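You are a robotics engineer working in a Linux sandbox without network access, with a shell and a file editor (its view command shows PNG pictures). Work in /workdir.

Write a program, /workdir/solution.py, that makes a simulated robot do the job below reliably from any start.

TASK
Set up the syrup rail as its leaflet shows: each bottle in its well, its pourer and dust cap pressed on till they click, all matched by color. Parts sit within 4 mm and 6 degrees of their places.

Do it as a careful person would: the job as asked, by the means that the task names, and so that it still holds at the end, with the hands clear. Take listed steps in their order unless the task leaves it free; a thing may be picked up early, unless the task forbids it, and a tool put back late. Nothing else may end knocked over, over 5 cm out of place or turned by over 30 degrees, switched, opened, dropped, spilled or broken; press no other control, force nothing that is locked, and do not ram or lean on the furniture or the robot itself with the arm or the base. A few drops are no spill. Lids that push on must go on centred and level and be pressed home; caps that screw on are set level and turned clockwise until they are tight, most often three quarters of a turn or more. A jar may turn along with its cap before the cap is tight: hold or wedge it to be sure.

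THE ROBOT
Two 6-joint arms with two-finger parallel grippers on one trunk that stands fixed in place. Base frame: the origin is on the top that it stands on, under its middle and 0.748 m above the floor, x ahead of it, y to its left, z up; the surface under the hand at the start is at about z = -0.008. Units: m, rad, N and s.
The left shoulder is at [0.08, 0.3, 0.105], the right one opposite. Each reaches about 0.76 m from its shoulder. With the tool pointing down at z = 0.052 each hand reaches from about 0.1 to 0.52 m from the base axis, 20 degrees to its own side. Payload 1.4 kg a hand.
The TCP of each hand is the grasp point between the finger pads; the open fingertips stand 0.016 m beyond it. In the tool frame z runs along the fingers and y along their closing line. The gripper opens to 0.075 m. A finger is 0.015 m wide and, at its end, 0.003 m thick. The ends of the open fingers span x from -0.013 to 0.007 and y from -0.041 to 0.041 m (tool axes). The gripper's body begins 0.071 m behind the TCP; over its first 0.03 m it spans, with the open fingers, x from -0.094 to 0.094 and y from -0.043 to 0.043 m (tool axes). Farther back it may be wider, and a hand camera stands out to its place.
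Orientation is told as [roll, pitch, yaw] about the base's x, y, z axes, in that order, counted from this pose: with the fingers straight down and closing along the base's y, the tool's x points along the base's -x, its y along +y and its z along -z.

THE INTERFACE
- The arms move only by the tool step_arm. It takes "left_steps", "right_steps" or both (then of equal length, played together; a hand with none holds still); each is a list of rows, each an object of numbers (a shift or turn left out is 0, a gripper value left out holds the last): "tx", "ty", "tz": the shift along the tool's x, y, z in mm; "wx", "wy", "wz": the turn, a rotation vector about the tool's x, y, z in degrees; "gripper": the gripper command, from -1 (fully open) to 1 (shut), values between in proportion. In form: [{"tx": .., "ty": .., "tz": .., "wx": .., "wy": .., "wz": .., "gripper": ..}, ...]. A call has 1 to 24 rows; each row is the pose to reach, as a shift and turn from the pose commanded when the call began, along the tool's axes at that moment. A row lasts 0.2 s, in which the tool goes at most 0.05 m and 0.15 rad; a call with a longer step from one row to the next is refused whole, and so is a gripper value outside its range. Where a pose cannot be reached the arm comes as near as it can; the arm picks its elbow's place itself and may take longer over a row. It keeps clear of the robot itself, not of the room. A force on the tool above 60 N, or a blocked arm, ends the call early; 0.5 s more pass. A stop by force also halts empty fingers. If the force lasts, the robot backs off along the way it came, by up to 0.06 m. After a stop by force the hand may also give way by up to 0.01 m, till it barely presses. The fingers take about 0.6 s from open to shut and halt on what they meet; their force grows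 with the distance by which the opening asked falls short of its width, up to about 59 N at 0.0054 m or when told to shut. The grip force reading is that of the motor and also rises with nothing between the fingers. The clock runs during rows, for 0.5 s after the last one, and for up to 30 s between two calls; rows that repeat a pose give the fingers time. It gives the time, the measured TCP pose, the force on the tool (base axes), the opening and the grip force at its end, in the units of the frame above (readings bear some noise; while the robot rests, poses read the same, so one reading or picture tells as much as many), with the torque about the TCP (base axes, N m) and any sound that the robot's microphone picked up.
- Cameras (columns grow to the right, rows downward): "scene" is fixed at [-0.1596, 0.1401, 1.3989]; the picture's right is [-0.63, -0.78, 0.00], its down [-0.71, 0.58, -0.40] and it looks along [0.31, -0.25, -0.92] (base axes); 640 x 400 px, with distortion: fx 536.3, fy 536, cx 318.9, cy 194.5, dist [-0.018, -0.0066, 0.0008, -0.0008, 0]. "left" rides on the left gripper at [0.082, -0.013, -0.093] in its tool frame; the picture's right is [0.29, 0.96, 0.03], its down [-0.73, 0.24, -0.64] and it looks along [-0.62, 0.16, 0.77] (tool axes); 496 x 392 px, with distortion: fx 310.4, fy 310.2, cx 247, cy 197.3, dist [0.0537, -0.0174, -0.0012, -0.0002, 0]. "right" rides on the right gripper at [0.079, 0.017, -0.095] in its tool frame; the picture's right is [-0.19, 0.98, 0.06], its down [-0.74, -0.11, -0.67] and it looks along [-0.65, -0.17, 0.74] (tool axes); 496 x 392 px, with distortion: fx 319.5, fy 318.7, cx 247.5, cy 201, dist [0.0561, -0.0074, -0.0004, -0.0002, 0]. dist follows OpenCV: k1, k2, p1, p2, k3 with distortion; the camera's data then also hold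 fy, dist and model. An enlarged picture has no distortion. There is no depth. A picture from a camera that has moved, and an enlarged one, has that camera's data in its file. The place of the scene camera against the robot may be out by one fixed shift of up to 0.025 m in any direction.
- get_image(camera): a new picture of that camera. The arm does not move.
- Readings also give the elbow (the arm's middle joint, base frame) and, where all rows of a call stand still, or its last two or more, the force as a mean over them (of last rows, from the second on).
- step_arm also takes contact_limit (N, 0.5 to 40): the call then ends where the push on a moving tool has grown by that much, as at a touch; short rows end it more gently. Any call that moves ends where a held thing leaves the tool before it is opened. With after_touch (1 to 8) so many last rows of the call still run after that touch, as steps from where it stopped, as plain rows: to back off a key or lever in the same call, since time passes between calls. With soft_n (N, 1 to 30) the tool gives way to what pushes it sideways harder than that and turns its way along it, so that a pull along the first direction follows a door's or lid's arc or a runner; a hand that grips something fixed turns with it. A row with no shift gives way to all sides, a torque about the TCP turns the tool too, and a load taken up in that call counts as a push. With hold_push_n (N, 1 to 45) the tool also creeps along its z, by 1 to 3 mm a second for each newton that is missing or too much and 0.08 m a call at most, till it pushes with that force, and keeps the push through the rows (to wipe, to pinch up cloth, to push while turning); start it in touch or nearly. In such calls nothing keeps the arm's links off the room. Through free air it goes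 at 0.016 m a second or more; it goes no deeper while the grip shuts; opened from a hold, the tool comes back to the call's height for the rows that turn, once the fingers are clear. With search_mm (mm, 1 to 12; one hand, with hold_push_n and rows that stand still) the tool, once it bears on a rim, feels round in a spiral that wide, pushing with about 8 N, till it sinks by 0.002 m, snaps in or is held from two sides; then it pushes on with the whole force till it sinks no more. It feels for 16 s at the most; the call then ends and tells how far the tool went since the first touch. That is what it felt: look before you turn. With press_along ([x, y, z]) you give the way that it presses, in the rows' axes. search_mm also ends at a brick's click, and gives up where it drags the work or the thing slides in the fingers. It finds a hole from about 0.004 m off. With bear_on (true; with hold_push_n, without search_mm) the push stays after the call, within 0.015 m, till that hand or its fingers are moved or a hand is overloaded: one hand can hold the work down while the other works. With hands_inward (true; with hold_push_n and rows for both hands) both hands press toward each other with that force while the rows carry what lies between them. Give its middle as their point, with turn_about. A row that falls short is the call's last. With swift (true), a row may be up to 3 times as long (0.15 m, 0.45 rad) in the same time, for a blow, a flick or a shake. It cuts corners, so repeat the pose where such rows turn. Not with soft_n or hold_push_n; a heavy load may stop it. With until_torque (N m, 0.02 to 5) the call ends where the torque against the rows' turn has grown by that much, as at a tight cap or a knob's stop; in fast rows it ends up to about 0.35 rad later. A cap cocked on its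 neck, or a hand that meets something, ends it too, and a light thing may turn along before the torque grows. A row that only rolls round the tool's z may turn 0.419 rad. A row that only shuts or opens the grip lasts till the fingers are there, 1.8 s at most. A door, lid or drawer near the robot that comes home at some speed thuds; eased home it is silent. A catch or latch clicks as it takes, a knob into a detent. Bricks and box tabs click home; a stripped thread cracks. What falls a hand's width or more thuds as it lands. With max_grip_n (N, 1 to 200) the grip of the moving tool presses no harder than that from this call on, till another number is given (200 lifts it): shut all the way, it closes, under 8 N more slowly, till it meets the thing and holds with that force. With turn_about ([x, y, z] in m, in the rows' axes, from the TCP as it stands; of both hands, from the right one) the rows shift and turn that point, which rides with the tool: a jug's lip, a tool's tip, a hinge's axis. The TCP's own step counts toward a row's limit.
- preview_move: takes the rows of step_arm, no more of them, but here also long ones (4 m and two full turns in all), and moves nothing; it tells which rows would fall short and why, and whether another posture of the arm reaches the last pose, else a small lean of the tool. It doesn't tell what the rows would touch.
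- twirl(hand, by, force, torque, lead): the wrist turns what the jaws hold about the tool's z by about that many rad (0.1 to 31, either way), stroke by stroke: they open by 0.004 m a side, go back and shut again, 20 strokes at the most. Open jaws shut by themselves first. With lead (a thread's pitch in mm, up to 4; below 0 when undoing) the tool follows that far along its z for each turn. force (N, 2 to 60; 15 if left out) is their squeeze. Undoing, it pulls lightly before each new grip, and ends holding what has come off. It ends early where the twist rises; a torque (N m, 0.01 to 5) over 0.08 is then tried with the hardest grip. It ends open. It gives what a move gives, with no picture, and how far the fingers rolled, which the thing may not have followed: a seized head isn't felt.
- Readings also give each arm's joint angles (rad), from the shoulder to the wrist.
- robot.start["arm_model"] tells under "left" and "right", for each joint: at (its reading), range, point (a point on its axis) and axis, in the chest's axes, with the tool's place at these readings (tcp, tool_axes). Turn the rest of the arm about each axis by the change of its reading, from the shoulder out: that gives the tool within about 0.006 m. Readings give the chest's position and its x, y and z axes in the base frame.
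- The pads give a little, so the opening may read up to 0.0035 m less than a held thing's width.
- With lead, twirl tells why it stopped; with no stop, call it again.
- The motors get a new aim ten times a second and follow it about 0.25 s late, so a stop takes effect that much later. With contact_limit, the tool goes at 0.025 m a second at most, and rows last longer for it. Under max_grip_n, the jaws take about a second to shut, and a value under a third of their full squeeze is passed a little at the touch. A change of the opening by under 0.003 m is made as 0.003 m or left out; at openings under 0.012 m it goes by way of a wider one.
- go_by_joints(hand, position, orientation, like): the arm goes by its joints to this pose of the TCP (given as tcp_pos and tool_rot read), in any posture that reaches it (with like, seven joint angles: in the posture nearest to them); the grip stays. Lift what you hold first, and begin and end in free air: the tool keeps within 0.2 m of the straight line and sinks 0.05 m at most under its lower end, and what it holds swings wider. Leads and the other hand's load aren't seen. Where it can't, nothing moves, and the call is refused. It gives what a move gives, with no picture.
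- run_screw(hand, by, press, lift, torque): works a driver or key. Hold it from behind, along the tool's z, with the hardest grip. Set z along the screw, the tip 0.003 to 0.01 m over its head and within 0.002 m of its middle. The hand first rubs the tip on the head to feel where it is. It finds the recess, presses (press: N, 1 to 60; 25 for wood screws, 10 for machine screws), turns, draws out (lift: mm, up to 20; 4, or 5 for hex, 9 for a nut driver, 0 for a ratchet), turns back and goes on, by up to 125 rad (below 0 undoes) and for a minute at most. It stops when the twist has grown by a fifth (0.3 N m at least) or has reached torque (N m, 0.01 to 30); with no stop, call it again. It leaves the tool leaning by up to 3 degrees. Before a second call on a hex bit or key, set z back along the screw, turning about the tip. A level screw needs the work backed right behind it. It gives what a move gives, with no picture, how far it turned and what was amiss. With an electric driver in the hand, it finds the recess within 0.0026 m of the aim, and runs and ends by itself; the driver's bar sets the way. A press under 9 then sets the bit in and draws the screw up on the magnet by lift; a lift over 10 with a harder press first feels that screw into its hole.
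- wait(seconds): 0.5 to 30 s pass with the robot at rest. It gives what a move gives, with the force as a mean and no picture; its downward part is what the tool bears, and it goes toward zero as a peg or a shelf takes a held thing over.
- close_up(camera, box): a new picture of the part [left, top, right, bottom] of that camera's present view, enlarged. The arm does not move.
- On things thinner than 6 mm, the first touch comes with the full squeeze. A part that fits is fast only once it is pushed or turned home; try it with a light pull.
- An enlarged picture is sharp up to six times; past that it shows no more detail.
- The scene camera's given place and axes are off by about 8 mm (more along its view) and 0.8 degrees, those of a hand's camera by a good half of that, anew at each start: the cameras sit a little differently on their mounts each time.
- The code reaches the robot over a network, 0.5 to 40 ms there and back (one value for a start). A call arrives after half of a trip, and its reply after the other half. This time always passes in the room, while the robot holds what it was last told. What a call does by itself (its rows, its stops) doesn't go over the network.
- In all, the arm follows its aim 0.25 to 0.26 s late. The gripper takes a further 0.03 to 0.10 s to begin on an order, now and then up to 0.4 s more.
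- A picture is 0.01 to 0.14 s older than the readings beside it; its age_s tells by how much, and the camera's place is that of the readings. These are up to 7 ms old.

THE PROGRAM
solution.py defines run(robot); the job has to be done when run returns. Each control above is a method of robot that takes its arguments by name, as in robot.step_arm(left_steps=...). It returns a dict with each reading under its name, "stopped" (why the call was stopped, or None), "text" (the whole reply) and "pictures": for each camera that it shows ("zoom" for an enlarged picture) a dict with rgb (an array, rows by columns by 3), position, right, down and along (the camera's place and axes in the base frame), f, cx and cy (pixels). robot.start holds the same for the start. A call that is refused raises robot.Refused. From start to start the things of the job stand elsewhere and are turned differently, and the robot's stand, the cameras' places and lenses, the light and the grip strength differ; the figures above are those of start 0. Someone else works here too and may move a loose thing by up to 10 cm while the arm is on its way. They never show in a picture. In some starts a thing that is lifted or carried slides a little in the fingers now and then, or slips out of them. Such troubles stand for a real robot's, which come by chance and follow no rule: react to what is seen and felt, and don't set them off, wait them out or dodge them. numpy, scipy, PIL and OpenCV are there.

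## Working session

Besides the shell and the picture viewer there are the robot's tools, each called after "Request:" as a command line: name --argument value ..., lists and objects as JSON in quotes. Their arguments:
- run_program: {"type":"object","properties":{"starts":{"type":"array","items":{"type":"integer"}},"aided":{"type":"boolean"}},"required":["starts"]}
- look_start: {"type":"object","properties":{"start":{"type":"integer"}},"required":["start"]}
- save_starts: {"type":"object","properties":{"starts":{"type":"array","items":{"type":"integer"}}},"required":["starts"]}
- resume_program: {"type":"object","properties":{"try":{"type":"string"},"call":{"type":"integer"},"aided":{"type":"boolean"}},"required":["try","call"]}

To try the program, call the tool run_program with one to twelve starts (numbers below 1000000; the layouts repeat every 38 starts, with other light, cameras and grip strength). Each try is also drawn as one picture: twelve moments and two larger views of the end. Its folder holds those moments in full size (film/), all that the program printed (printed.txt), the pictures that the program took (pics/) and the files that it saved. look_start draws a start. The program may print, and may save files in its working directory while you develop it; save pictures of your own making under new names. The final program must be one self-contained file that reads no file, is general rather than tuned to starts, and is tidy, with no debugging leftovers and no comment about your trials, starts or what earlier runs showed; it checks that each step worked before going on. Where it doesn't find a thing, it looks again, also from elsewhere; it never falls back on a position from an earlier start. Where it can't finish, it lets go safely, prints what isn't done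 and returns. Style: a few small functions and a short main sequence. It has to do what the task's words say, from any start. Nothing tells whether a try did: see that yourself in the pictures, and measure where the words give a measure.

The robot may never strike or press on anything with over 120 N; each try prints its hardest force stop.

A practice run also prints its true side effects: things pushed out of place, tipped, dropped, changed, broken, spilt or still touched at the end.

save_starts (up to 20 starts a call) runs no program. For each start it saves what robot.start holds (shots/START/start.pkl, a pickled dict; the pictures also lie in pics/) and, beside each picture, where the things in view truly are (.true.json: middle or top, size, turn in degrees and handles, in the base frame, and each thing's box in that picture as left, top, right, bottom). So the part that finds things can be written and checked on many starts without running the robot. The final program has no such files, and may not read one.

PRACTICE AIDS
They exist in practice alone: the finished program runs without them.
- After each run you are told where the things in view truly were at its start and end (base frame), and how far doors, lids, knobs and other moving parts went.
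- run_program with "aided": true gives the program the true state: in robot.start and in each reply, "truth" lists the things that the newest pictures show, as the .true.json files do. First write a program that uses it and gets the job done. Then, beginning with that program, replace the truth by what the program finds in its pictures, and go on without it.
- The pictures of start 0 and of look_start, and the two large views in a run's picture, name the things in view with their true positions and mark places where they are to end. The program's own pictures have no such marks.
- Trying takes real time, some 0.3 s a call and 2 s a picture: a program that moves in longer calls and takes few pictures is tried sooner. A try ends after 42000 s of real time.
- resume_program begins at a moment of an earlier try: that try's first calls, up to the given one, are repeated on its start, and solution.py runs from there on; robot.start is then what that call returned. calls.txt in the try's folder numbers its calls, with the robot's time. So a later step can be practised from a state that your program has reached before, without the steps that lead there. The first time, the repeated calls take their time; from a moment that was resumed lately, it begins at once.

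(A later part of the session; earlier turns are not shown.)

Request:
run_program --starts '[94,2306,2291,2283,2286,2288,2292,2295,2300,2304,2310,2315]' --aided false

```text
start 94: the simulator could not run this start; take another

start 2306: the program ran to its end; ended at 2005 s after 1292 calls; force stops 0; side effects: none; picture: runs/043_start2306/film.png
truly, at the start (base frame, m): syrup rail middle [0.296, 0.14, 0.019], turned -118.0 degrees; mint bottle middle [0.487, 0.362, 0.019], turned -81.0 degrees; grenadine bottle middle [0.097, 0.43, 0.019], turned 98.0 degrees; honey bottle middle [0.254, 0.367, 0.069], turned -161.0 degrees; green pourer middle [0.418, -0.204, 0.038], turned -45.0 degrees; green dust cap middle [0.328, -0.143, 0.021], turned 99.0 degrees; red pourer middle [0.365, 0.04, 0.011], turned 136.0 degrees; red dust cap middle [0.307, -0.264, 0.012], turned 15.0 degrees; yellow pourer middle [0.462, -0.308, 0.011], turned 44.0 degrees; yellow dust cap middle [0.222, -0.07, 0.005], turned -166.0 degrees; blue pourer middle [0.489, -0.171, 0.014], turned 21.0 degrees; blue dust cap middle [0.322, -0.198, 0.012], turned 32.0 degrees; pourer board middle [0.367, -0.185, 0.011], turned -80.0 degrees; syrup bottle board middle [0.295, 0.418, 0.006], turned -83.0 degrees; syrup rail leaflet middle [0.565, 0.133, 0.131], turned -83.0 degrees; green t-shirt middle [0.556, -0.536, 0.039], its own corners (two of the hem, then the upper outer ends) [[0.417, -0.506, 0.0], [0.555, -0.518, -0.001], [0.478, -0.621, 0.001], [0.479, -0.465, -0.001]], the middle of its top edge [0.696, -0.531, 0.007], 13% lying open
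truly, at the end (base frame, m): syrup rail middle [0.296, 0.14, 0.019], turned -118.0 degrees; mint bottle middle [0.342, 0.227, 0.072], turned -114.0 degrees; grenadine bottle middle [0.312, 0.168, 0.072], turned 178.0 degrees; honey bottle middle [0.28, 0.112, 0.072], turned 141.0 degrees; curacao bottle middle [0.25, 0.054, 0.072], turned -121.0 degrees; green pourer middle [0.342, 0.227, 0.149], turned -51.0 degrees; green dust cap middle [0.342, 0.227, 0.171], turned -171.0 degrees; red pourer middle [0.312, 0.168, 0.149], turned 59.0 degrees; red dust cap middle [0.312, 0.168, 0.171], turned -174.0 degrees; yellow pourer middle [0.28, 0.112, 0.149], turned -148.0 degrees; yellow dust cap middle [0.28, 0.112, 0.171], turned -175.0 degrees; blue pourer middle [0.25, 0.054, 0.149], turned 71.0 degrees; blue dust cap middle [0.25, 0.054, 0.171], turned -168.0 degrees; folded green t-shirt middle [0.186, -0.548, 0.026]; folded green t-shirt middle [0.184, -0.539, 0.008]; syrup bottle board middle [0.295, 0.418, 0.006], turned -83.0 degrees

start 2291: the program ran to its end; ended at 1887 s after 1354 calls; force stops 0; side effects: none; picture: runs/043_start2291/film.png
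truly, at the start (base frame, m): syrup rail middle [0.299, -0.208, 0.02], turned -65.0 degrees; mint bottle middle [0.407, 0.02, 0.075], turned -178.0 degrees; honey bottle middle [0.26, 0.09, 0.075], turned -108.0 degrees; curacao bottle middle [0.464, 0.167, 0.075], turned -174.0 degrees; green pourer middle [0.346, -0.542, 0.019], turned -125.0 degrees; green dust cap middle [0.231, -0.464, 0.012], turned 108.0 degrees; red pourer middle [0.373, -0.443, 0.019], turned -148.0 degrees; red dust cap middle [0.194, -0.571, 0.012], turned -134.0 degrees; yellow pourer middle [0.35, -0.652, 0.019], turned -85.0 degrees; yellow dust cap middle [0.231, -0.428, 0.012], turned 38.0 degrees; blue pourer middle [0.287, -0.486, 0.019], turned -106.0 degrees; blue dust cap middle [0.197, -0.529, 0.012], turned 123.0 degrees; pourer board middle [0.283, -0.523, 0.011], turned -102.0 degrees; syrup bottle board middle [0.358, 0.074, 0.005], turned -93.0 degrees; folded green t-shirt middle [0.063, -0.807, 0.006]; folded green t-shirt middle [0.057, -0.813, 0.025]
truly, at the end (base frame, m): syrup rail middle [0.299, -0.208, 0.02], turned -65.0 degrees; mint bottle middle [0.253, -0.111, 0.079], turned 177.0 degrees; grenadine bottle middle [0.284, -0.177, 0.079], turned 148.0 degrees; honey bottle middle [0.313, -0.24, 0.079], turned -38.0 degrees; curacao bottle middle [0.346, -0.307, 0.079], turned -147.0 degrees; green pourer middle [0.253, -0.111, 0.163], turned -161.0 degrees; green dust cap middle [0.253, -0.111, 0.188], turned -152.0 degrees; red pourer middle [0.284, -0.177, 0.163], turned 149.0 degrees; red dust cap middle [0.284, -0.177, 0.188], turned 90.0 degrees; yellow pourer middle [0.313, -0.24, 0.163], turned -96.0 degrees; yellow dust cap middle [0.313, -0.24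, 0.188], turned 151.0 degrees; blue pourer middle [0.346, -0.307, 0.163], turned -120.0 degrees; blue dust cap middle [0.346, -0.307, 0.188], turned -143.0 degrees; pourer board middle [0.283, -0.523, 0.011], turned -102.0 degrees; folded green t-shirt middle [0.057, -0.813, 0.025]; folded green t-shirt middle [0.063, -0.807, 0.006]

start 2283: the program ran to its end; ended at 1713 s after 1234 calls; force stops 0; side effects: none; picture: runs/043_start2283/film.png
truly, at the start (base frame, m): syrup rail middle [0.363, -0.033, 0.019], turned -79.0 degrees; mint bottle middle [0.378, 0.187, 0.069], turned 130.0 degrees; grenadine bottle middle [0.397, 0.417, 0.018], turned -14.0 degrees; honey bottle middle [0.285, 0.204, 0.069], turned -95.0 degrees; curacao bottle middle [0.465, 0.231, 0.061], turned -19.0 degrees; green pourer middle [0.38, -0.391, 0.038], turned 159.0 degrees; green dust cap middle [0.302, -0.331, 0.012], turned -45.0 degrees; red pourer middle [0.39, -0.257, 0.018], turned -70.0 degrees; red dust cap middle [0.241, -0.482, 0.008], turned -149.0 degrees; yellow pourer middle [0.368, -0.486, 0.011], turned 3.0 degrees; blue pourer middle [0.403, -0.322, 0.018], turned 41.0 degrees; blue dust cap middle [0.264, -0.443, 0.012], turned -21.0 degrees; syrup bottle board middle [0.34, 0.242, 0.005], turned -100.0 degrees; pourer board middle [0.329, -0.373, 0.011], turned -79.0 degrees; syrup rail leaflet middle [0.58, -0.137, 0.127], turned -88.0 degrees
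truly, at the end (base frame, m): syrup rail middle [0.363, -0.033, 0.019], turned -79.0 degrees; mint bottle middle [0.344, 0.064, 0.072], turned 111.0 degrees; grenadine bottle middle [0.358, 0.0, 0.072], turned -34.0 degrees; honey bottle middle [0.37, -0.064, 0.072], turned -40.0 degrees; curacao bottle middle [0.382, -0.13, 0.072], turned 8.0 degrees; green pourer middle [0.344, 0.064, 0.149], turned -156.0 degrees; green dust cap middle [0.344, 0.064, 0.172], turned -142.0 degrees; red pourer middle [0.358, 0.0, 0.149], turned 150.0 degrees; red dust cap middle [0.358, 0.0, 0.172], turned -141.0 degrees; yellow pourer middle [0.37, -0.064, 0.149], turned -147.0 degrees; yellow dust cap middle [0.37, -0.064, 0.172], turned -46.0 degrees; blue pourer middle [0.382, -0.13, 0.149], turned 128.0 degrees; blue dust cap middle [0.382, -0.13, 0.172], turned -132.0 degrees; folded green t-shirt middle [0.141, -0.707, 0.026]; folded green t-shirt middle [0.145, -0.699, 0.007]; pourer board middle [0.33, -0.374, 0.011], turned -79.0 degrees

start 2286: the program ran to its end; ended at 1608 s after 1151 calls; force stops 0; side effects: none; picture: runs/043_start2286/film.png
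truly, at the start (base frame, m): syrup rail middle [0.335, 0.078, 0.017], turned 178.0 degrees; mint bottle middle [0.293, 0.202, 0.073], turned -164.0 degrees; grenadine bottle middle [0.237, 0.458, 0.016], turned -163.0 degrees; honey bottle middle [0.399, 0.213, 0.073], turned 145.0 degrees; curacao bottle middle [0.434, 0.349, 0.073], turned 156.0 degrees; green pourer middle [0.483, -0.358, 0.016], turned 144.0 degrees; green dust cap middle [0.31, -0.337, 0.009], turned -168.0 degrees; red pourer middle [0.364, -0.259, 0.016], turned -139.0 degrees; yellow pourer middle [0.504, -0.427, 0.016], turned -7.0 degrees; yellow dust cap middle [0.252, -0.297, 0.006], turned 180.0 degrees; blue pourer middle [0.476, -0.3, 0.019], turned -167.0 degrees; blue dust cap middle [0.261, -0.373, 0.0], turned -171.0 degrees; syrup bottle board middle [0.34, 0.26, 0.001], turned -84.0 degrees; pourer board middle [0.382, -0.352, 0.008], turned -77.0 degrees; syrup rail leaflet middle [0.608, -0.006, 0.116], turned -85.0 degrees; green t-shirt middle [0.591, -0.674, 0.034], its own corners (two of the hem, then the upper outer ends) [[0.452, -0.643, -0.006], [0.59, -0.656, -0.006], [0.513, -0.758, -0.005], [0.515, -0.602, -0.006]], the middle of its top edge [0.731, -0.67, 0.002], 13% lying open
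truly, at the end (base frame, m): syrup rail middle [0.335, 0.078, 0.017], turned 178.0 degrees; mint bottle middle [0.446, 0.075, 0.077], turned -141.0 degrees; grenadine bottle middle [0.371, 0.078, 0.077], turned -43.0 degrees; honey bottle middle [0.297, 0.08, 0.077], turned 164.0 degrees; curacao bottle middle [0.224, 0.082, 0.077], turned 135.0 degrees; green pourer middle [0.446, 0.075, 0.165], turned -148.0 degrees; green dust cap middle [0.446, 0.075, 0.19], turned -143.0 degrees; red pourer middle [0.371, 0.078, 0.165], turned 172.0 degrees; red dust cap middle [0.371, 0.078, 0.19], turned -141.0 degrees; yellow pourer middle [0.297, 0.08, 0.165], turned -143.0 degrees; yellow dust cap middle [0.297, 0.08, 0.19], turned -174.0 degrees; blue pourer middle [0.224, 0.082, 0.165], turned -136.0 degrees; blue dust cap middle [0.224, 0.082, 0.19], turned -81.0 degrees; folded green t-shirt middle [0.189, -0.678, 0.021]; folded green t-shirt middle [0.194, -0.671, 0.002]; pourer board middle [0.383, -0.352, 0.008], turned -77.0 degrees

start 2288: the program ran to its end; ended at 1579 s after 1105 calls; force stops 0; side effects: none; picture: runs/043_start2288/film.png
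truly, at the start (base frame, m): syrup rail middle [0.279, -0.167, 0.015], turned -86.0 degrees; mint bottle middle [0.489, 0.041, 0.016], turned -96.0 degrees; grenadine bottle middle [0.21, 0.182, 0.07], turned -27.0 degrees; honey bottle middle [0.361, 0.207, 0.07], turned -132.0 degrees; curacao bottle middle [0.241, 0.12, 0.07], turned -38.0 degrees; green pourer middle [0.347, -0.522, 0.036], turned 28.0 degrees; green dust cap middle [0.266, -0.415, 0.007], turned 31.0 degrees; red pourer middle [0.319, -0.389, 0.014], turned 150.0 degrees; red dust cap middle [0.206, -0.525, 0.007], turned -43.0 degrees; yellow pourer middle [0.358, -0.605, 0.014], turned 135.0 degrees; yellow dust cap middle [0.225, -0.365, 0.007], turned -127.0 degrees; blue pourer middle [0.309, -0.471, 0.014], turned -130.0 degrees; blue dust cap middle [0.256, -0.487, 0.007], turned -121.0 degrees; pourer board middle [0.298, -0.486, 0.006], turned -96.0 degrees; syrup bottle board middle [0.301, 0.164, -0.001], turned -99.0 degrees; folded green t-shirt middle [0.061, -0.818, 0.0]
truly, at the end (base frame, m): syrup rail middle [0.279, -0.167, 0.015], turned -86.0 degrees; mint bottle middle [0.27, -0.056, 0.074], turned -114.0 degrees; grenadine bottle middle [0.277, -0.13, 0.074], turned 13.0 degrees; honey bottle middle [0.283, -0.203, 0.074], turned -156.0 degrees; curacao bottle middle [0.287, -0.275, 0.074], turned 21.0 degrees; green pourer middle [0.27, -0.056, 0.161], turned 124.0 degrees; green dust cap middle [0.27, -0.056, 0.185], turned -176.0 degrees; red pourer middle [0.277, -0.13, 0.161], turned -93.0 degrees; red dust cap middle [0.277, -0.13, 0.185], turned -174.0 degrees; yellow pourer middle [0.283, -0.203, 0.161], turned -124.0 degrees; yellow dust cap middle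 [0.283, -0.203, 0.185], turned -165.0 degrees; blue pourer middle [0.287, -0.275, 0.161], turned 123.0 degrees; blue dust cap middle [0.287, -0.275, 0.185], turned 164.0 degrees; pourer board middle [0.298, -0.486, 0.006], turned -96.0 degrees; folded green t-shirt middle [0.063, -0.827, 0.019]; folded green t-shirt middle [0.061, -0.818, 0.0]

start 2292: the program ran to its end; ended at 1795 s after 1264 calls; force stops 0; side effects: none; picture: runs/043_start2292/film.png
truly, at the start (base frame, m): syrup rail middle [0.268, -0.145, 0.021], turned -53.0 degrees; mint bottle middle [0.337, 0.144, 0.075], turned -30.0 degrees; grenadine bottle middle [0.425, 0.03, 0.075], turned 13.0 degrees; honey bottle middle [0.172, 0.072, 0.022], turned 83.0 degrees; curacao bottle middle [0.527, 0.264, 0.02], turned -4.0 degrees; green pourer middle [0.236, -0.518, 0.021], turned -2.0 degrees; green dust cap middle [0.121, -0.442, 0.009], turned -165.0 degrees; red pourer middle [0.261, -0.405, 0.041], turned -141.0 degrees; red dust cap middle [0.138, -0.534, 0.013], turned 71.0 degrees; yellow pourer middle [0.244, -0.598, 0.02], turned -154.0 degrees; blue pourer middle [0.372, -0.443, 0.012], turned 40.0 degrees; blue dust cap middle [0.184, -0.498, 0.022], turned -132.0 degrees; syrup rail leaflet middle [0.558, -0.163, 0.123], turned -97.0 degrees; syrup bottle board middle [0.381, 0.087, 0.006], turned -97.0 degrees; pourer board middle [0.234, -0.489, 0.012], turned -90.0 degrees
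truly, at the end (base frame, m): syrup rail middle [0.268, -0.145, 0.021], turned -53.0 degrees; mint bottle middle [0.205, -0.061, 0.079], turned -96.0 degrees; grenadine bottle middle [0.247, -0.117, 0.079], turned 96.0 degrees; honey bottle middle [0.29, -0.174, 0.079], turned -39.0 degrees; curacao bottle middle [0.333, -0.229, 0.079], turned 103.0 degrees; green pourer middle [0.205, -0.061, 0.162], turned 117.0 degrees; green dust cap middle [0.205, -0.061, 0.186], turned -134.0 degrees; red pourer middle [0.247, -0.117, 0.162], turned -146.0 degrees; red dust cap middle [0.247, -0.117, 0.186], turned -77.0 degrees; yellow pourer middle [0.29, -0.174, 0.162], turned 170.0 degrees; yellow dust cap middle [0.29, -0.174, 0.186], turned -74.0 degrees; blue pourer middle [0.333, -0.229, 0.162], turned -145.0 degrees; blue dust cap middle [0.333, -0.229, 0.186], turned -59.0 degrees; pourer board middle [0.236, -0.488, 0.012], turned -91.0 degrees; folded green t-shirt middle [0.007, -0.74, 0.026]; folded green t-shirt middle [0.016, -0.74, 0.007]

start 2295: the program ran to its end; ended at 1703 s after 1181 calls; force stops 0; side effects: none; picture: runs/043_start2295/film.png
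truly, at the start (base frame, m): syrup rail middle [0.315, -0.011, 0.014], turned -86.0 degrees; mint bottle middle [0.441, 0.122, 0.015], turned 15.0 degrees; grenadine bottle middle [0.217, 0.464, 0.014], turned 12.0 degrees; honey bottle middle [0.245, 0.237, 0.064], turned 144.0 degrees; curacao bottle middle [0.3, 0.467, 0.015], turned 5.0 degrees; green pourer middle [0.588, -0.43, 0.006], turned 114.0 degrees; green dust cap middle [0.297, -0.272, 0.007], turned 101.0 degrees; red pourer middle [0.42, -0.176, 0.006], turned 153.0 degrees; red dust cap middle [0.314, -0.369, 0.007], turned -146.0 degrees; yellow pourer middle [0.437, -0.427, 0.006], turned -167.0 degrees; blue pourer middle [0.42, -0.248, 0.032], turned 29.0 degrees; blue dust cap middle [0.308, -0.303, 0.007], turned -56.0 degrees; pourer board middle [0.37, -0.306, 0.006], turned -81.0 degrees; syrup bottle board middle [0.286, 0.289, 0.001], turned -83.0 degrees; syrup rail leaflet middle [0.558, 0.118, 0.124], turned -82.0 degrees; green t-shirt middle [0.595, -0.638, 0.034], its own corners (two of the hem, then the upper outer ends) [[0.454, -0.617, -0.005], [0.592, -0.621, -0.006], [0.522, -0.728, -0.004], [0.514, -0.572, -0.006]], the middle of its top edge [0.734, -0.625, 0.002], 13% lying open
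truly, at the end (base frame, m): syrup rail middle [0.316, -0.011, 0.014], turned -86.0 degrees; mint bottle middle [0.309, 0.086, 0.067], turned 170.0 degrees; grenadine bottle middle [0.313, 0.022, 0.067], turned -121.0 degrees; honey bottle middle [0.319, -0.045, 0.067], turned -179.0 degrees; curacao bottle middle [0.323, -0.109, 0.067], turned -103.0 degrees; green pourer middle [0.309, 0.086, 0.144], turned 114.0 degrees; green dust cap middle [0.309, 0.086, 0.166], turned 101.0 degrees; red pourer middle [0.313, 0.022, 0.144], turned -105.0 degrees; red dust cap middle [0.313, 0.022, 0.166], turned -142.0 degrees; yellow pourer middle [0.319, -0.045, 0.144], turned -100.0 degrees; yellow dust cap middle [0.319, -0.045, 0.166], turned -45.0 degrees; blue pourer middle [0.323, -0.109, 0.144], turned -44.0 degrees; blue dust cap middle [0.323, -0.109, 0.166], turned -125.0 degrees; folded green t-shirt middle [0.243, -0.685, 0.021]; folded green t-shirt middle [0.24, -0.677, 0.002]; syrup bottle board middle [0.286, 0.289, 0.001], turned -83.0 degrees

start 2300: the program ran to its end; ended at 1770 s after 1214 calls; force stops 0; side effects: none; picture: runs/043_start2300/film.png
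truly, at the start (base frame, m): syrup rail middle [0.308, -0.145, 0.014], turned 99.0 degrees; mint bottle middle [0.35, 0.148, 0.07], turned -124.0 degrees; grenadine bottle middle [0.276, 0.19, 0.07], turned 130.0 degrees; honey bottle middle [0.122, 0.096, 0.014], turned 91.0 degrees; curacao bottle middle [0.403, 0.249, 0.07], turned 34.0 degrees; green pourer middle [0.423, -0.489, 0.013], turned -124.0 degrees; green dust cap middle [0.27, -0.424, 0.006], turned -83.0 degrees; red pourer middle [0.42, -0.386, 0.035], turned -117.0 degrees; red dust cap middle [0.239, -0.519, 0.006], turned -79.0 degrees; yellow pourer middle [0.388, -0.6, 0.013], turned 112.0 degrees; yellow dust cap middle [0.284, -0.336, 0.006], turned -56.0 degrees; blue pourer middle [0.453, -0.392, 0.013], turned -134.0 degrees; blue dust cap middle [0.298, -0.47, 0.006], turned 127.0 degrees; syrup bottle board middle [0.333, 0.141, -0.001], turned -86.0 degrees; pourer board middle [0.352, -0.468, 0.005], turned -100.0 degrees; folded green t-shirt middle [0.182, -0.775, 0.019]
truly, at the end (base frame, m): syrup rail middle [0.308, -0.145, 0.014], turned 99.0 degrees; mint bottle middle [0.326, -0.255, 0.074], turned 97.0 degrees; grenadine bottle middle [0.313, -0.183, 0.074], turned 153.0 degrees; honey bottle middle [0.302, -0.11, 0.074], turned 71.0 degrees; curacao bottle middle [0.291, -0.037, 0.074], turned -32.0 degrees; green pourer middle [0.326, -0.255, 0.161], turned 140.0 degrees; green dust cap middle [0.326, -0.255, 0.187], turned 175.0 degrees; red pourer middle [0.313, -0.183, 0.161], turned -60.0 degrees; red dust cap middle [0.313, -0.183, 0.187], turned 147.0 degrees; yellow pourer middle [0.302, -0.11, 0.161], turned 176.0 degrees; yellow dust cap middle [0.302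, -0.11, 0.187], turned 164.0 degrees; blue pourer middle [0.291, -0.037, 0.161], turned 78.0 degrees; blue dust cap middle [0.291, -0.037, 0.187], turned 170.0 degrees; pourer board middle [0.35, -0.466, 0.005], turned -100.0 degrees; folded green t-shirt middle [0.182, -0.775, 0.019]; folded green t-shirt middle [0.188, -0.77, 0.0]

start 2304: the program ran to its end; ended at 1422 s after 1080 calls; force stops 0; side effects: none; picture: runs/043_start2304/film.png
truly, at the start (base frame, m): syrup rail middle [0.425, -0.035, 0.013], turned -83.0 degrees; mint bottle middle [0.336, 0.198, 0.062], turned 158.0 degrees; grenadine bottle middle [0.196, 0.213, 0.062], turned 145.0 degrees; honey bottle middle [0.263, 0.097, 0.055], turned 27.0 degrees; curacao bottle middle [0.406, 0.311, 0.055], turned -149.0 degrees; green pourer middle [0.454, -0.329, 0.031], turned -5.0 degrees; green dust cap middle [0.374, -0.328, 0.006], turned 76.0 degrees; red pourer middle [0.479, -0.205, 0.012], turned 166.0 degrees; red dust cap middle [0.412, -0.408, 0.006], turned 131.0 degrees; yellow dust cap middle [0.294, -0.27, -0.002], turned 150.0 degrees; blue pourer middle [0.514, -0.281, 0.005], turned 56.0 degrees; blue dust cap middle [0.361, -0.393, 0.006], turned 155.0 degrees; pourer board middle [0.422, -0.324, 0.005], turned -78.0 degrees; syrup bottle board middle [0.283, 0.237, -0.001], turned -81.0 degrees; syrup rail leaflet middle [0.585, 0.081, 0.121], turned -80.0 degrees; folded green t-shirt middle [0.324, -0.691, 0.001]
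truly, at the end (base frame, m): syrup rail middle [0.425, -0.035, 0.013], turned -83.0 degrees; mint bottle middle [0.415, 0.062, 0.066], turned 90.0 degrees; grenadine bottle middle [0.423, -0.002, 0.066], turned -180.0 degrees; honey bottle middle [0.43, -0.067, 0.066], turned 119.0 degrees; curacao bottle middle [0.437, -0.131, 0.066], turned -157.0 degrees; green pourer middle [0.415, 0.062, 0.142], turned 78.0 degrees; green dust cap middle [0.415, 0.062, 0.164], turned -142.0 degrees; red pourer middle [0.423, -0.002, 0.142], turned 149.0 degrees; red dust cap middle [0.423, -0.002, 0.164], turned -126.0 degrees; yellow pourer middle [0.43, -0.067, 0.142], turned -173.0 degrees; yellow dust cap middle [0.43, -0.067, 0.164], turned -116.0 degrees; blue pourer middle [0.437, -0.131, 0.142], turned -128.0 degrees; blue dust cap middle [0.437, -0.131, 0.164], turned -154.0 degrees; folded green t-shirt middle [0.325, -0.7, 0.02]; folded green t-shirt middle [0.324, -0.691, 0.001]; syrup bottle board middle [0.283, 0.237, -0.001], turned -81.0 degrees

start 2310: the program ran to its end; ended at 1656 s after 1206 calls; force stops 0; side effects: none; picture: runs/043_start2310/film.png
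truly, at the start (base frame, m): syrup rail middle [0.338, -0.1, 0.016], turned -92.0 degrees; mint bottle middle [0.46, 0.061, 0.063], turned -98.0 degrees; grenadine bottle middle [0.503, 0.215, 0.072], turned 53.0 degrees; honey bottle middle [0.188, 0.184, 0.015], turned 84.0 degrees; curacao bottle middle [0.349, 0.25, 0.072], turned 14.0 degrees; green pourer middle [0.311, -0.41, 0.015], turned -112.0 degrees; red pourer middle [0.38, -0.299, 0.015], turned 60.0 degrees; red dust cap middle [0.186, -0.468, 0.008], turned -139.0 degrees; yellow pourer middle [0.362, -0.53, 0.007], turned 9.0 degrees; yellow dust cap middle [0.191, -0.291, 0.008], turned -91.0 degrees; blue pourer middle [0.395, -0.411, 0.007], turned 52.0 degrees; blue dust cap middle [0.197, -0.432, 0.008], turned -40.0 degrees; syrup bottle board middle [0.4, 0.195, 0.0], turned -92.0 degrees; pourer board middle [0.276, -0.402, 0.007], turned -101.0 degrees; syrup rail leaflet middle [0.59, -0.149, 0.119], turned -98.0 degrees
truly, at the end (base frame, m): syrup rail middle [0.338, -0.1, 0.016], turned -92.0 degrees; mint bottle middle [0.343, 0.009, 0.076], turned -103.0 degrees; grenadine bottle middle [0.341, -0.064, 0.076], turned 63.0 degrees; honey bottle middle [0.338, -0.137, 0.076], turned -48.0 degrees; curacao bottle middle [0.335, -0.212, 0.076], turned -5.0 degrees; green pourer middle [0.343, 0.009, 0.163], turned 146.0 degrees; green dust cap middle [0.343, 0.009, 0.188], turned 166.0 degrees; red pourer middle [0.341, -0.064, 0.163], turned 166.0 degrees; red dust cap middle [0.341, -0.064, 0.188], turned -153.0 degrees; yellow pourer middle [0.338, -0.137, 0.163], turned -105.0 degrees; yellow dust cap middle [0.338, -0.137, 0.188], turned 167.0 degrees; blue pourer middle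 [0.335, -0.212, 0.163], turned -176.0 degrees; blue dust cap middle [0.335, -0.212, 0.188], turned -127.0 degrees; folded green t-shirt middle [0.022, -0.693, 0.02]; folded green t-shirt middle [0.029, -0.688, 0.001]; pourer board middle [0.276, -0.402, 0.007], turned -101.0 degrees

start 2315: the program ran to its end; ended at 1971 s after 1376 calls; force stops 0; side effects: none; picture: runs/043_start2315/film.png
truly, at the start (base frame, m): syrup rail middle [0.351, -0.213, 0.015], turned -111.0 degrees; mint bottle middle [0.457, 0.044, 0.071], turned -158.0 degrees; grenadine bottle middle [0.304, 0.046, 0.071], turned -146.0 degrees; honey bottle middle [0.323, 0.205, 0.071], turned -44.0 degrees; curacao bottle middle [0.377, 0.08, 0.071], turned 122.0 degrees; green pourer middle [0.366, -0.566, 0.014], turned 130.0 degrees; green dust cap middle [0.277, -0.503, 0.007], turned 75.0 degrees; red pourer middle [0.43, -0.425, 0.014], turned -42.0 degrees; red dust cap middle [0.244, -0.552, 0.007], turned 120.0 degrees; yellow pourer middle [0.306, -0.568, 0.014], turned 85.0 degrees; yellow dust cap middle [0.259, -0.422, 0.007], turned 176.0 degrees; blue pourer middle [0.325, -0.515, 0.014], turned -126.0 degrees; blue dust cap middle [0.227, -0.499, 0.017], turned -1.0 degrees; pourer board middle [0.295, -0.505, 0.006], turned -109.0 degrees; syrup bottle board middle [0.37, 0.082, 0.0], turned -106.0 degrees; folded green t-shirt middle [0.015, -0.795, 0.0]
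truly, at the end (base frame, m): syrup rail middle [0.351, -0.213, 0.015], turned -111.0 degrees; mint bottle middle [0.391, -0.108, 0.076], turned 89.0 degrees; grenadine bottle middle [0.365, -0.178, 0.076], turned -40.0 degrees; honey bottle middle [0.339, -0.249, 0.076], turned -20.0 degrees; curacao bottle middle [0.311, -0.318, 0.076], turned -146.0 degrees; green pourer middle [0.391, -0.108, 0.163], turned 153.0 degrees; green dust cap middle [0.391, -0.108, 0.188], turned 103.0 degrees; red pourer middle [0.365, -0.178, 0.163], turned -70.0 degrees; red dust cap middle [0.365, -0.178, 0.188], turned 157.0 degrees; yellow pourer middle [0.339, -0.249, 0.163], turned -172.0 degrees; yellow dust cap middle [0.339, -0.249, 0.188], turned 119.0 degrees; blue pourer middle [0.311, -0.318, 0.163], turned 153.0 degrees; blue dust cap middle [0.311, -0.318, 0.188], turned 33.0 degrees; pourer board middle [0.295, -0.505, 0.006], turned -109.0 degrees; folded green t-shirt middle [0.008, -0.801, 0.019]; folded green t-shirt middle [0.015, -0.795, 0.0]
```

```bash
cd /workdir; for d in runs/043_start*; do echo "== $d"; cat $d/printed.txt | head -20; ls $d | tr '\n' ' '; echo; grep -c -i "snap" $d/calls.txt; done
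```

```text
== runs/043_start2283
calls.txt film film.png pics printed.txt solution.py 
0
== runs/043_start2286
calls.txt film film.png pics printed.txt solution.py 
0
== runs/043_start2288
calls.txt film film.png pics printed.txt solution.py 
0
== runs/043_start2291
calls.txt film film.png pics printed.txt solution.py 
0
== runs/043_start2292
calls.txt film film.png pics printed.txt solution.py 
0
== runs/043_start2295
calls.txt film film.png pics printed.txt solution.py 
0
== runs/043_start2300
calls.txt film film.png pics printed.txt solution.py 
0
== runs/043_start2304
calls.txt film film.png pics printed.txt solution.py 
0
== runs/043_start2306
calls.txt film film.png pics printed.txt solution.py 
0
== runs/043_start2310
calls.txt film film.png pics printed.txt solution.py 
0
== runs/043_start2315
calls.txt film film.png pics printed.txt solution.py 
0
```

View /workdir/runs/043_start2306/film.png

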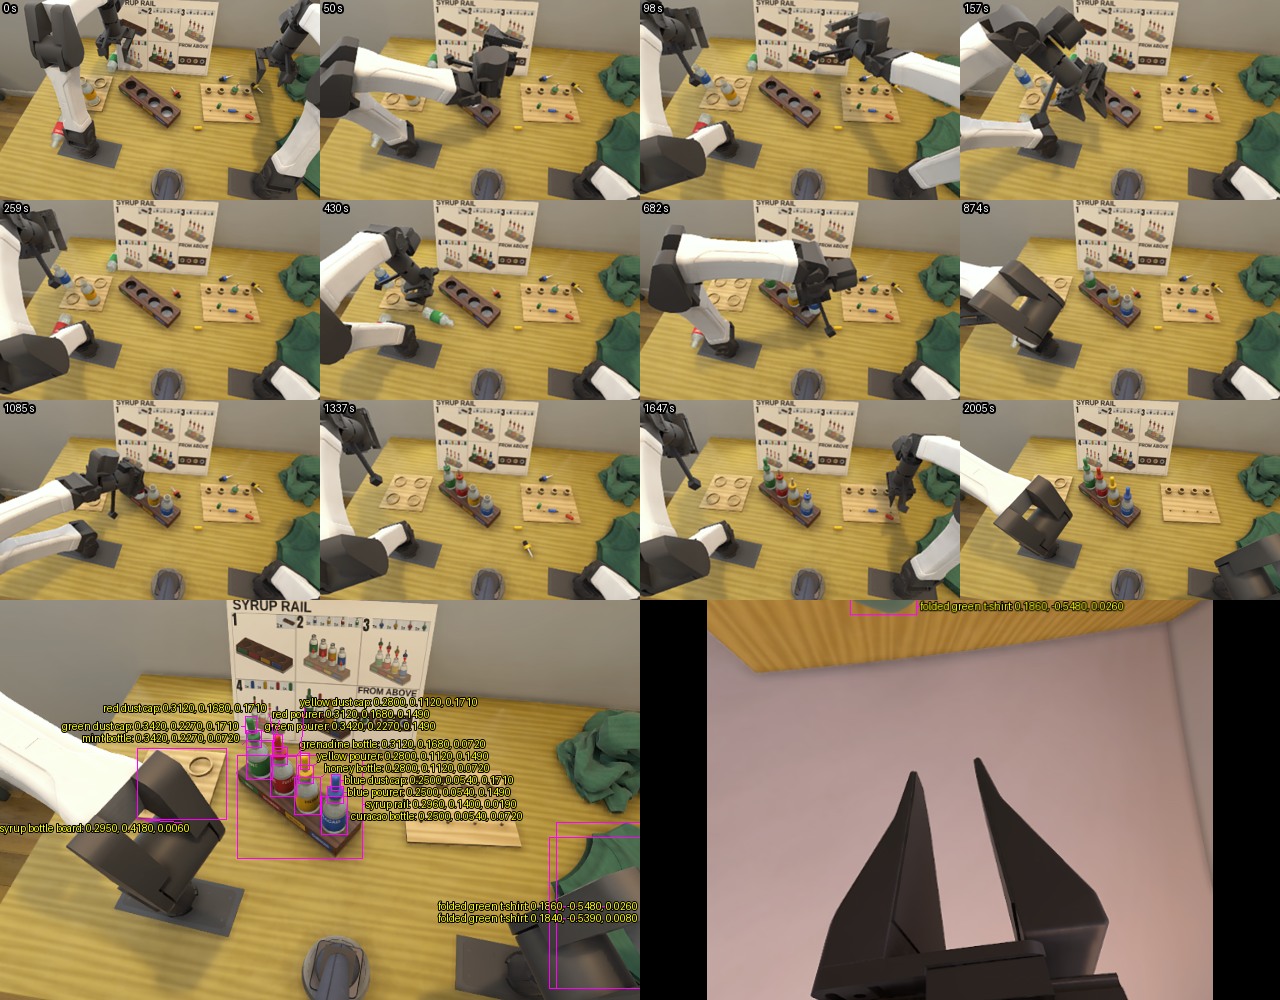

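```bash
cd /workdir && ls runs/043_start2306/film; python - <<'E'
import numpy as np, glob
from PIL import Image, ImageDraw
D={2306:([0.296,0.14,0.019],-118,[(0.342,0.227),(0.312,0.168),(0.28,0.112),(0.25,0.054)],(.072,.149,.171)),
2291:([0.299,-0.208,0.02],-65,[(0.253,-0.111),(0.284,-0.177),(0.313,-0.24),(0.346,-0.307)],(.079,.163,.188)),
2283:([0.363,-0.033,0.019],-79,[(0.344,0.064),(0.358,0),(0.37,-0.064),(0.382,-0.13)],(.072,.149,.172)),
2286:([0.335,0.078,0.017],178,[(0.446,0.075),(0.371,0.078),(0.297,0.08),(0.224,0.082)],(.077,.165,.19)),
2288:([0.279,-0.167,0.015],-86,[(0.27,-0.056),(0.277,-0.13),(0.283,-0.203),(0.287,-0.275)],(.074,.161,.185)),
2292:([0.268,-0.145,0.021],-53,[(0.205,-0.061),(0.247,-0.117),(0.29,-0.174),(0.333,-0.229)],(.079,.162,.186)),
2295:([0.316,-0.011,0.014],-86,[(0.309,0.086),(0.313,0.022),(0.319,-0.045),(0.323,-0.109)],(.067,.144,.166)),
2300:([0.308,-0.145,0.014],99,[(0.326,-0.255),(0.313,-0.183),(0.302,-0.11),(0.291,-0.037)],(.074,.161,.187)),
2304:([0.425,-0.035,0.013],-83,[(0.415,0.062),(0.423,-0.002),(0.43,-0.067),(0.437,-0.131)],(.066,.142,.164)),
2310:([0.338,-0.1,0.016],-92,[(0.343,0.009),(0.341,-0.064),(0.338,-0.137),(0.335,-0.212)],(.076,.163,.188)),
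2315:([0.351,-0.213,0.015],-111,[(0.391,-0.108),(0.365,-0.178),(0.339,-0.249),(0.311,-0.318)],(.076,.163,.188))}
for k,(c,a,b,z) in D.items():
    b=np.array(b); s=np.linalg.norm(b[3]-b[0])/.21; u=np.array([np.cos(np.radians(a)),np.sin(np.radians(a))])
    w=np.array(c[:2])+np.outer(np.array([-1.5,-.5,.5,1.5])*.07*s,u)
    print(k,'s %.3f'%s,'off mm',np.round(np.linalg.norm(w-b,axis=1)*1e3,1),'heights/s',np.round(np.array([z[0]-c[2],z[1]-z[0],z[2]-z[1]])/s*1e3,1))
ims=[]
for k in D:
    im=Image.open(f'runs/043_start{k}/film.png').convert('RGB')
    fs=sorted(glob.glob(f'runs/043_start{k}/film/*'))
    t=Image.open(fs[11]).convert('RGB').resize((533,333)); ImageDraw.Draw(t).text((5,5),str(k),fill='red'); ims.append(t)
M=Image.new('RGB',(533*3,333*4))
for i,t in enumerate(ims): M.paste(t,(533*(i%3),333*(i//3)))
M.save('tmp/end043.png')
E
```

```text
00_0s.png
01_50s.png
02_98s.png
03_157s.png
04_259s.png
05_430s.png
06_682s.png
07_874s.png
08_1085s.png
09_1337s.png
10_1647s.png
11_2005s.png
2306 s 0.933 off mm [0.5 1.1 1.1 0.5] heights/s [56.8 82.5 23.6]
2291 s 1.033 off mm [1.3 1.8 1.5 1.3] heights/s [57.1 81.3 24.2]
2283 s 0.941 off mm [0.1 1.4 1.5 0.1] heights/s [56.3 81.8 24.4]
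2286 s 1.058 off mm [0.9 1.6 1.2 0.1] heights/s [56.7 83.2 23.6]
2288 s 1.046 off mm [2.  0.7 1.5 1.6] heights/s [56.4 83.2 22.9]
2292 s 1.006 off mm [0.6 0.2 1.2 1.5] heights/s [57.7 82.5 23.9]
2295 s 0.931 off mm [0.5 0.9 1.7 0.5] heights/s [56.9 82.7 23.6]
2300 s 1.051 off mm [1.2 1.8 1.4 1.1] heights/s [57.1 82.7 24.7]
2304 s 0.925 off mm [1.9 2.1 1.1 0.4] heights/s [57.3 82.2 23.8]
2310 s 1.053 off mm [1.9 1.9 1.3 1.7] heights/s [57.  82.6 23.7]
2315 s 1.070 off mm [0.3 0.6 1.8 0.3] heights/s [57.  81.3 23.4]
```

View /workdir/tmp/end043.png

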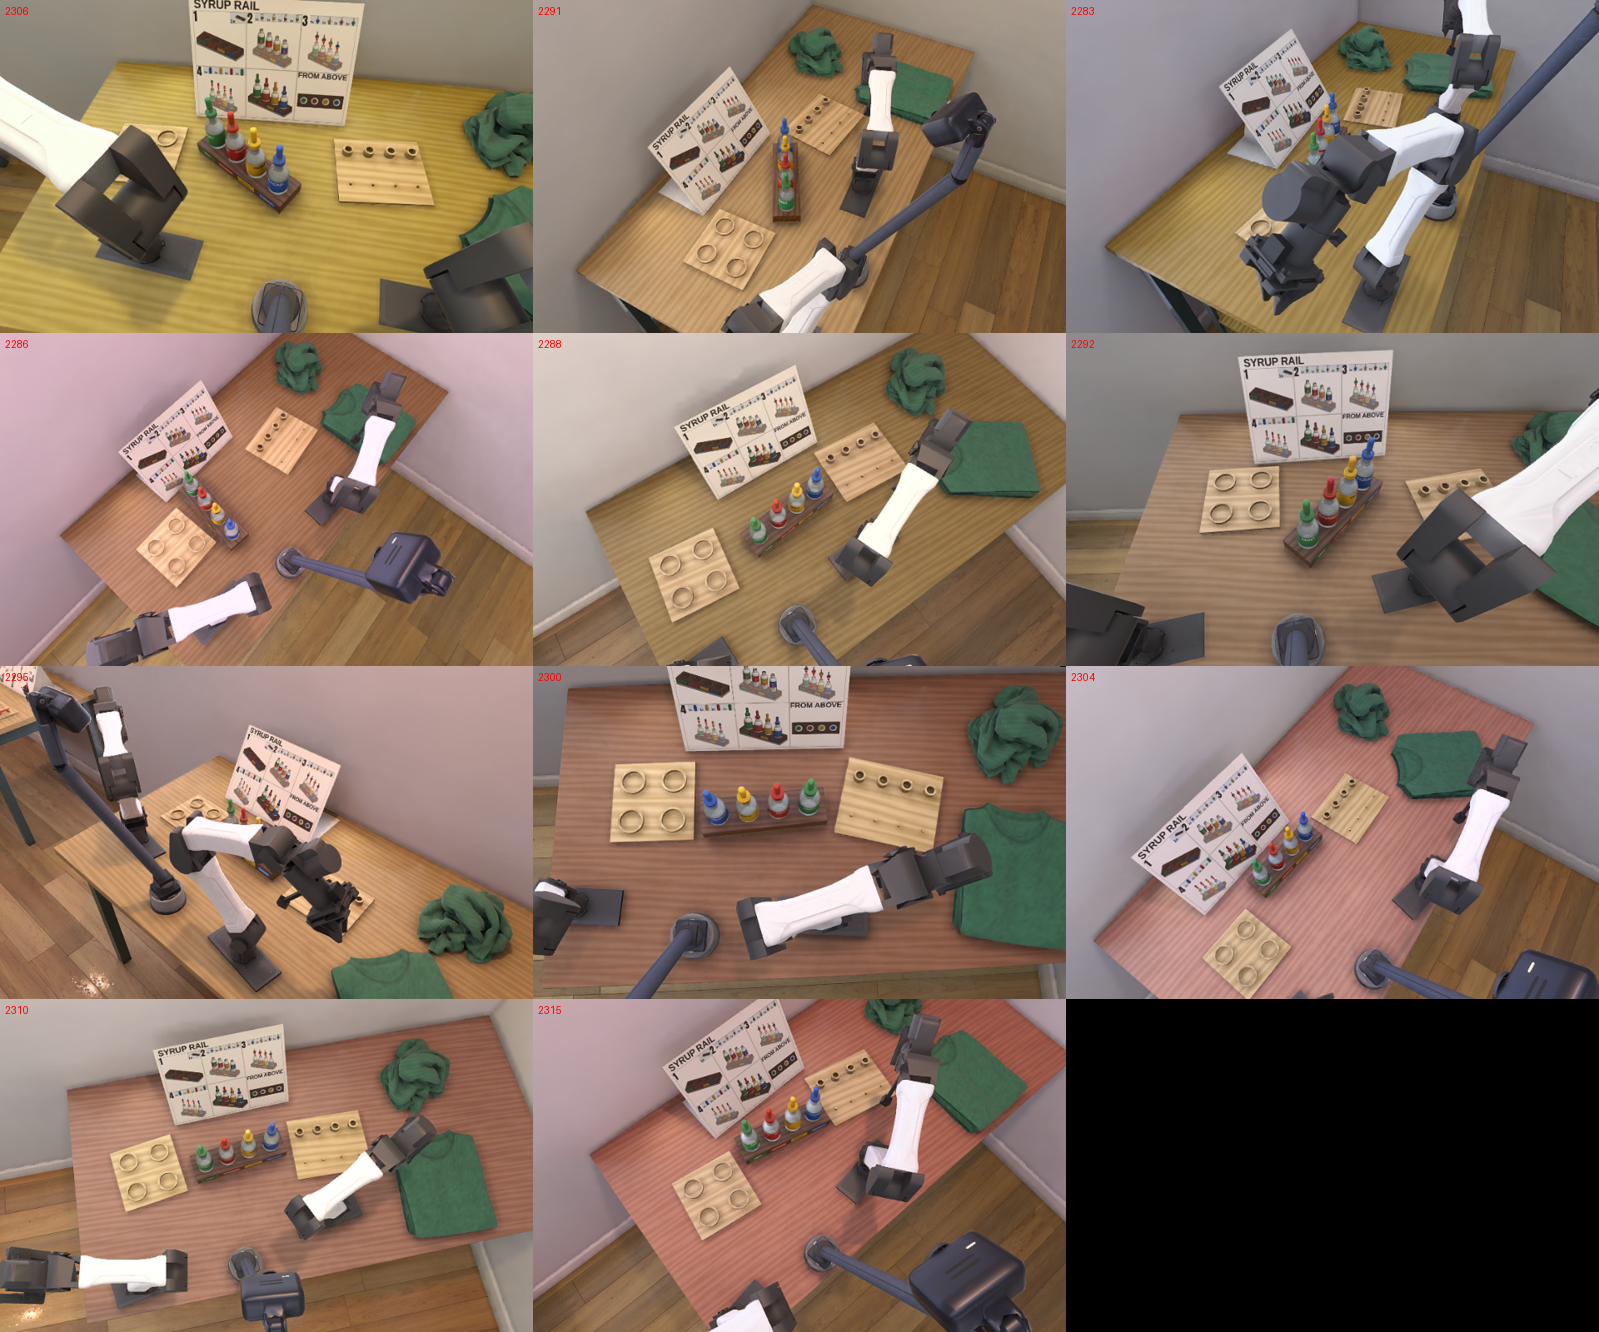

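```bash
cd /workdir; cp -r src src_043; head -20 runs/043_start2306/calls.txt; awk '{$1="";print}' runs/043_start2306/calls.txt | sed 's/[0-9.]\+//g' | sort | uniq -c | sort -rn | head -20; df -h . | tail -1
```

```text
1 0.7 s go_by_joints
2 1.4 s go_by_joints
3 3.0 s step_arm
4 4.6 s step_arm
5 6.1 s step_arm
6 7.6 s step_arm
7 9.8 s step_arm
8 11.1 s wait
9 11.1 s close_up
10 13.0 s step_arm
11 14.3 s wait
12 14.3 s close_up
13 17.1 s step_arm
14 18.4 s wait
15 18.4 s close_up
16 21.1 s step_arm
17 23.4 s step_arm
18 24.8 s wait
19 24.8 s close_up
20 26.7 s step_arm
    742   s step_arm
    276   s close_up
    136   s wait
     90   s preview_move
     48   s go_by_joints
/dev/vda        252G   24G   59G  29% /
```

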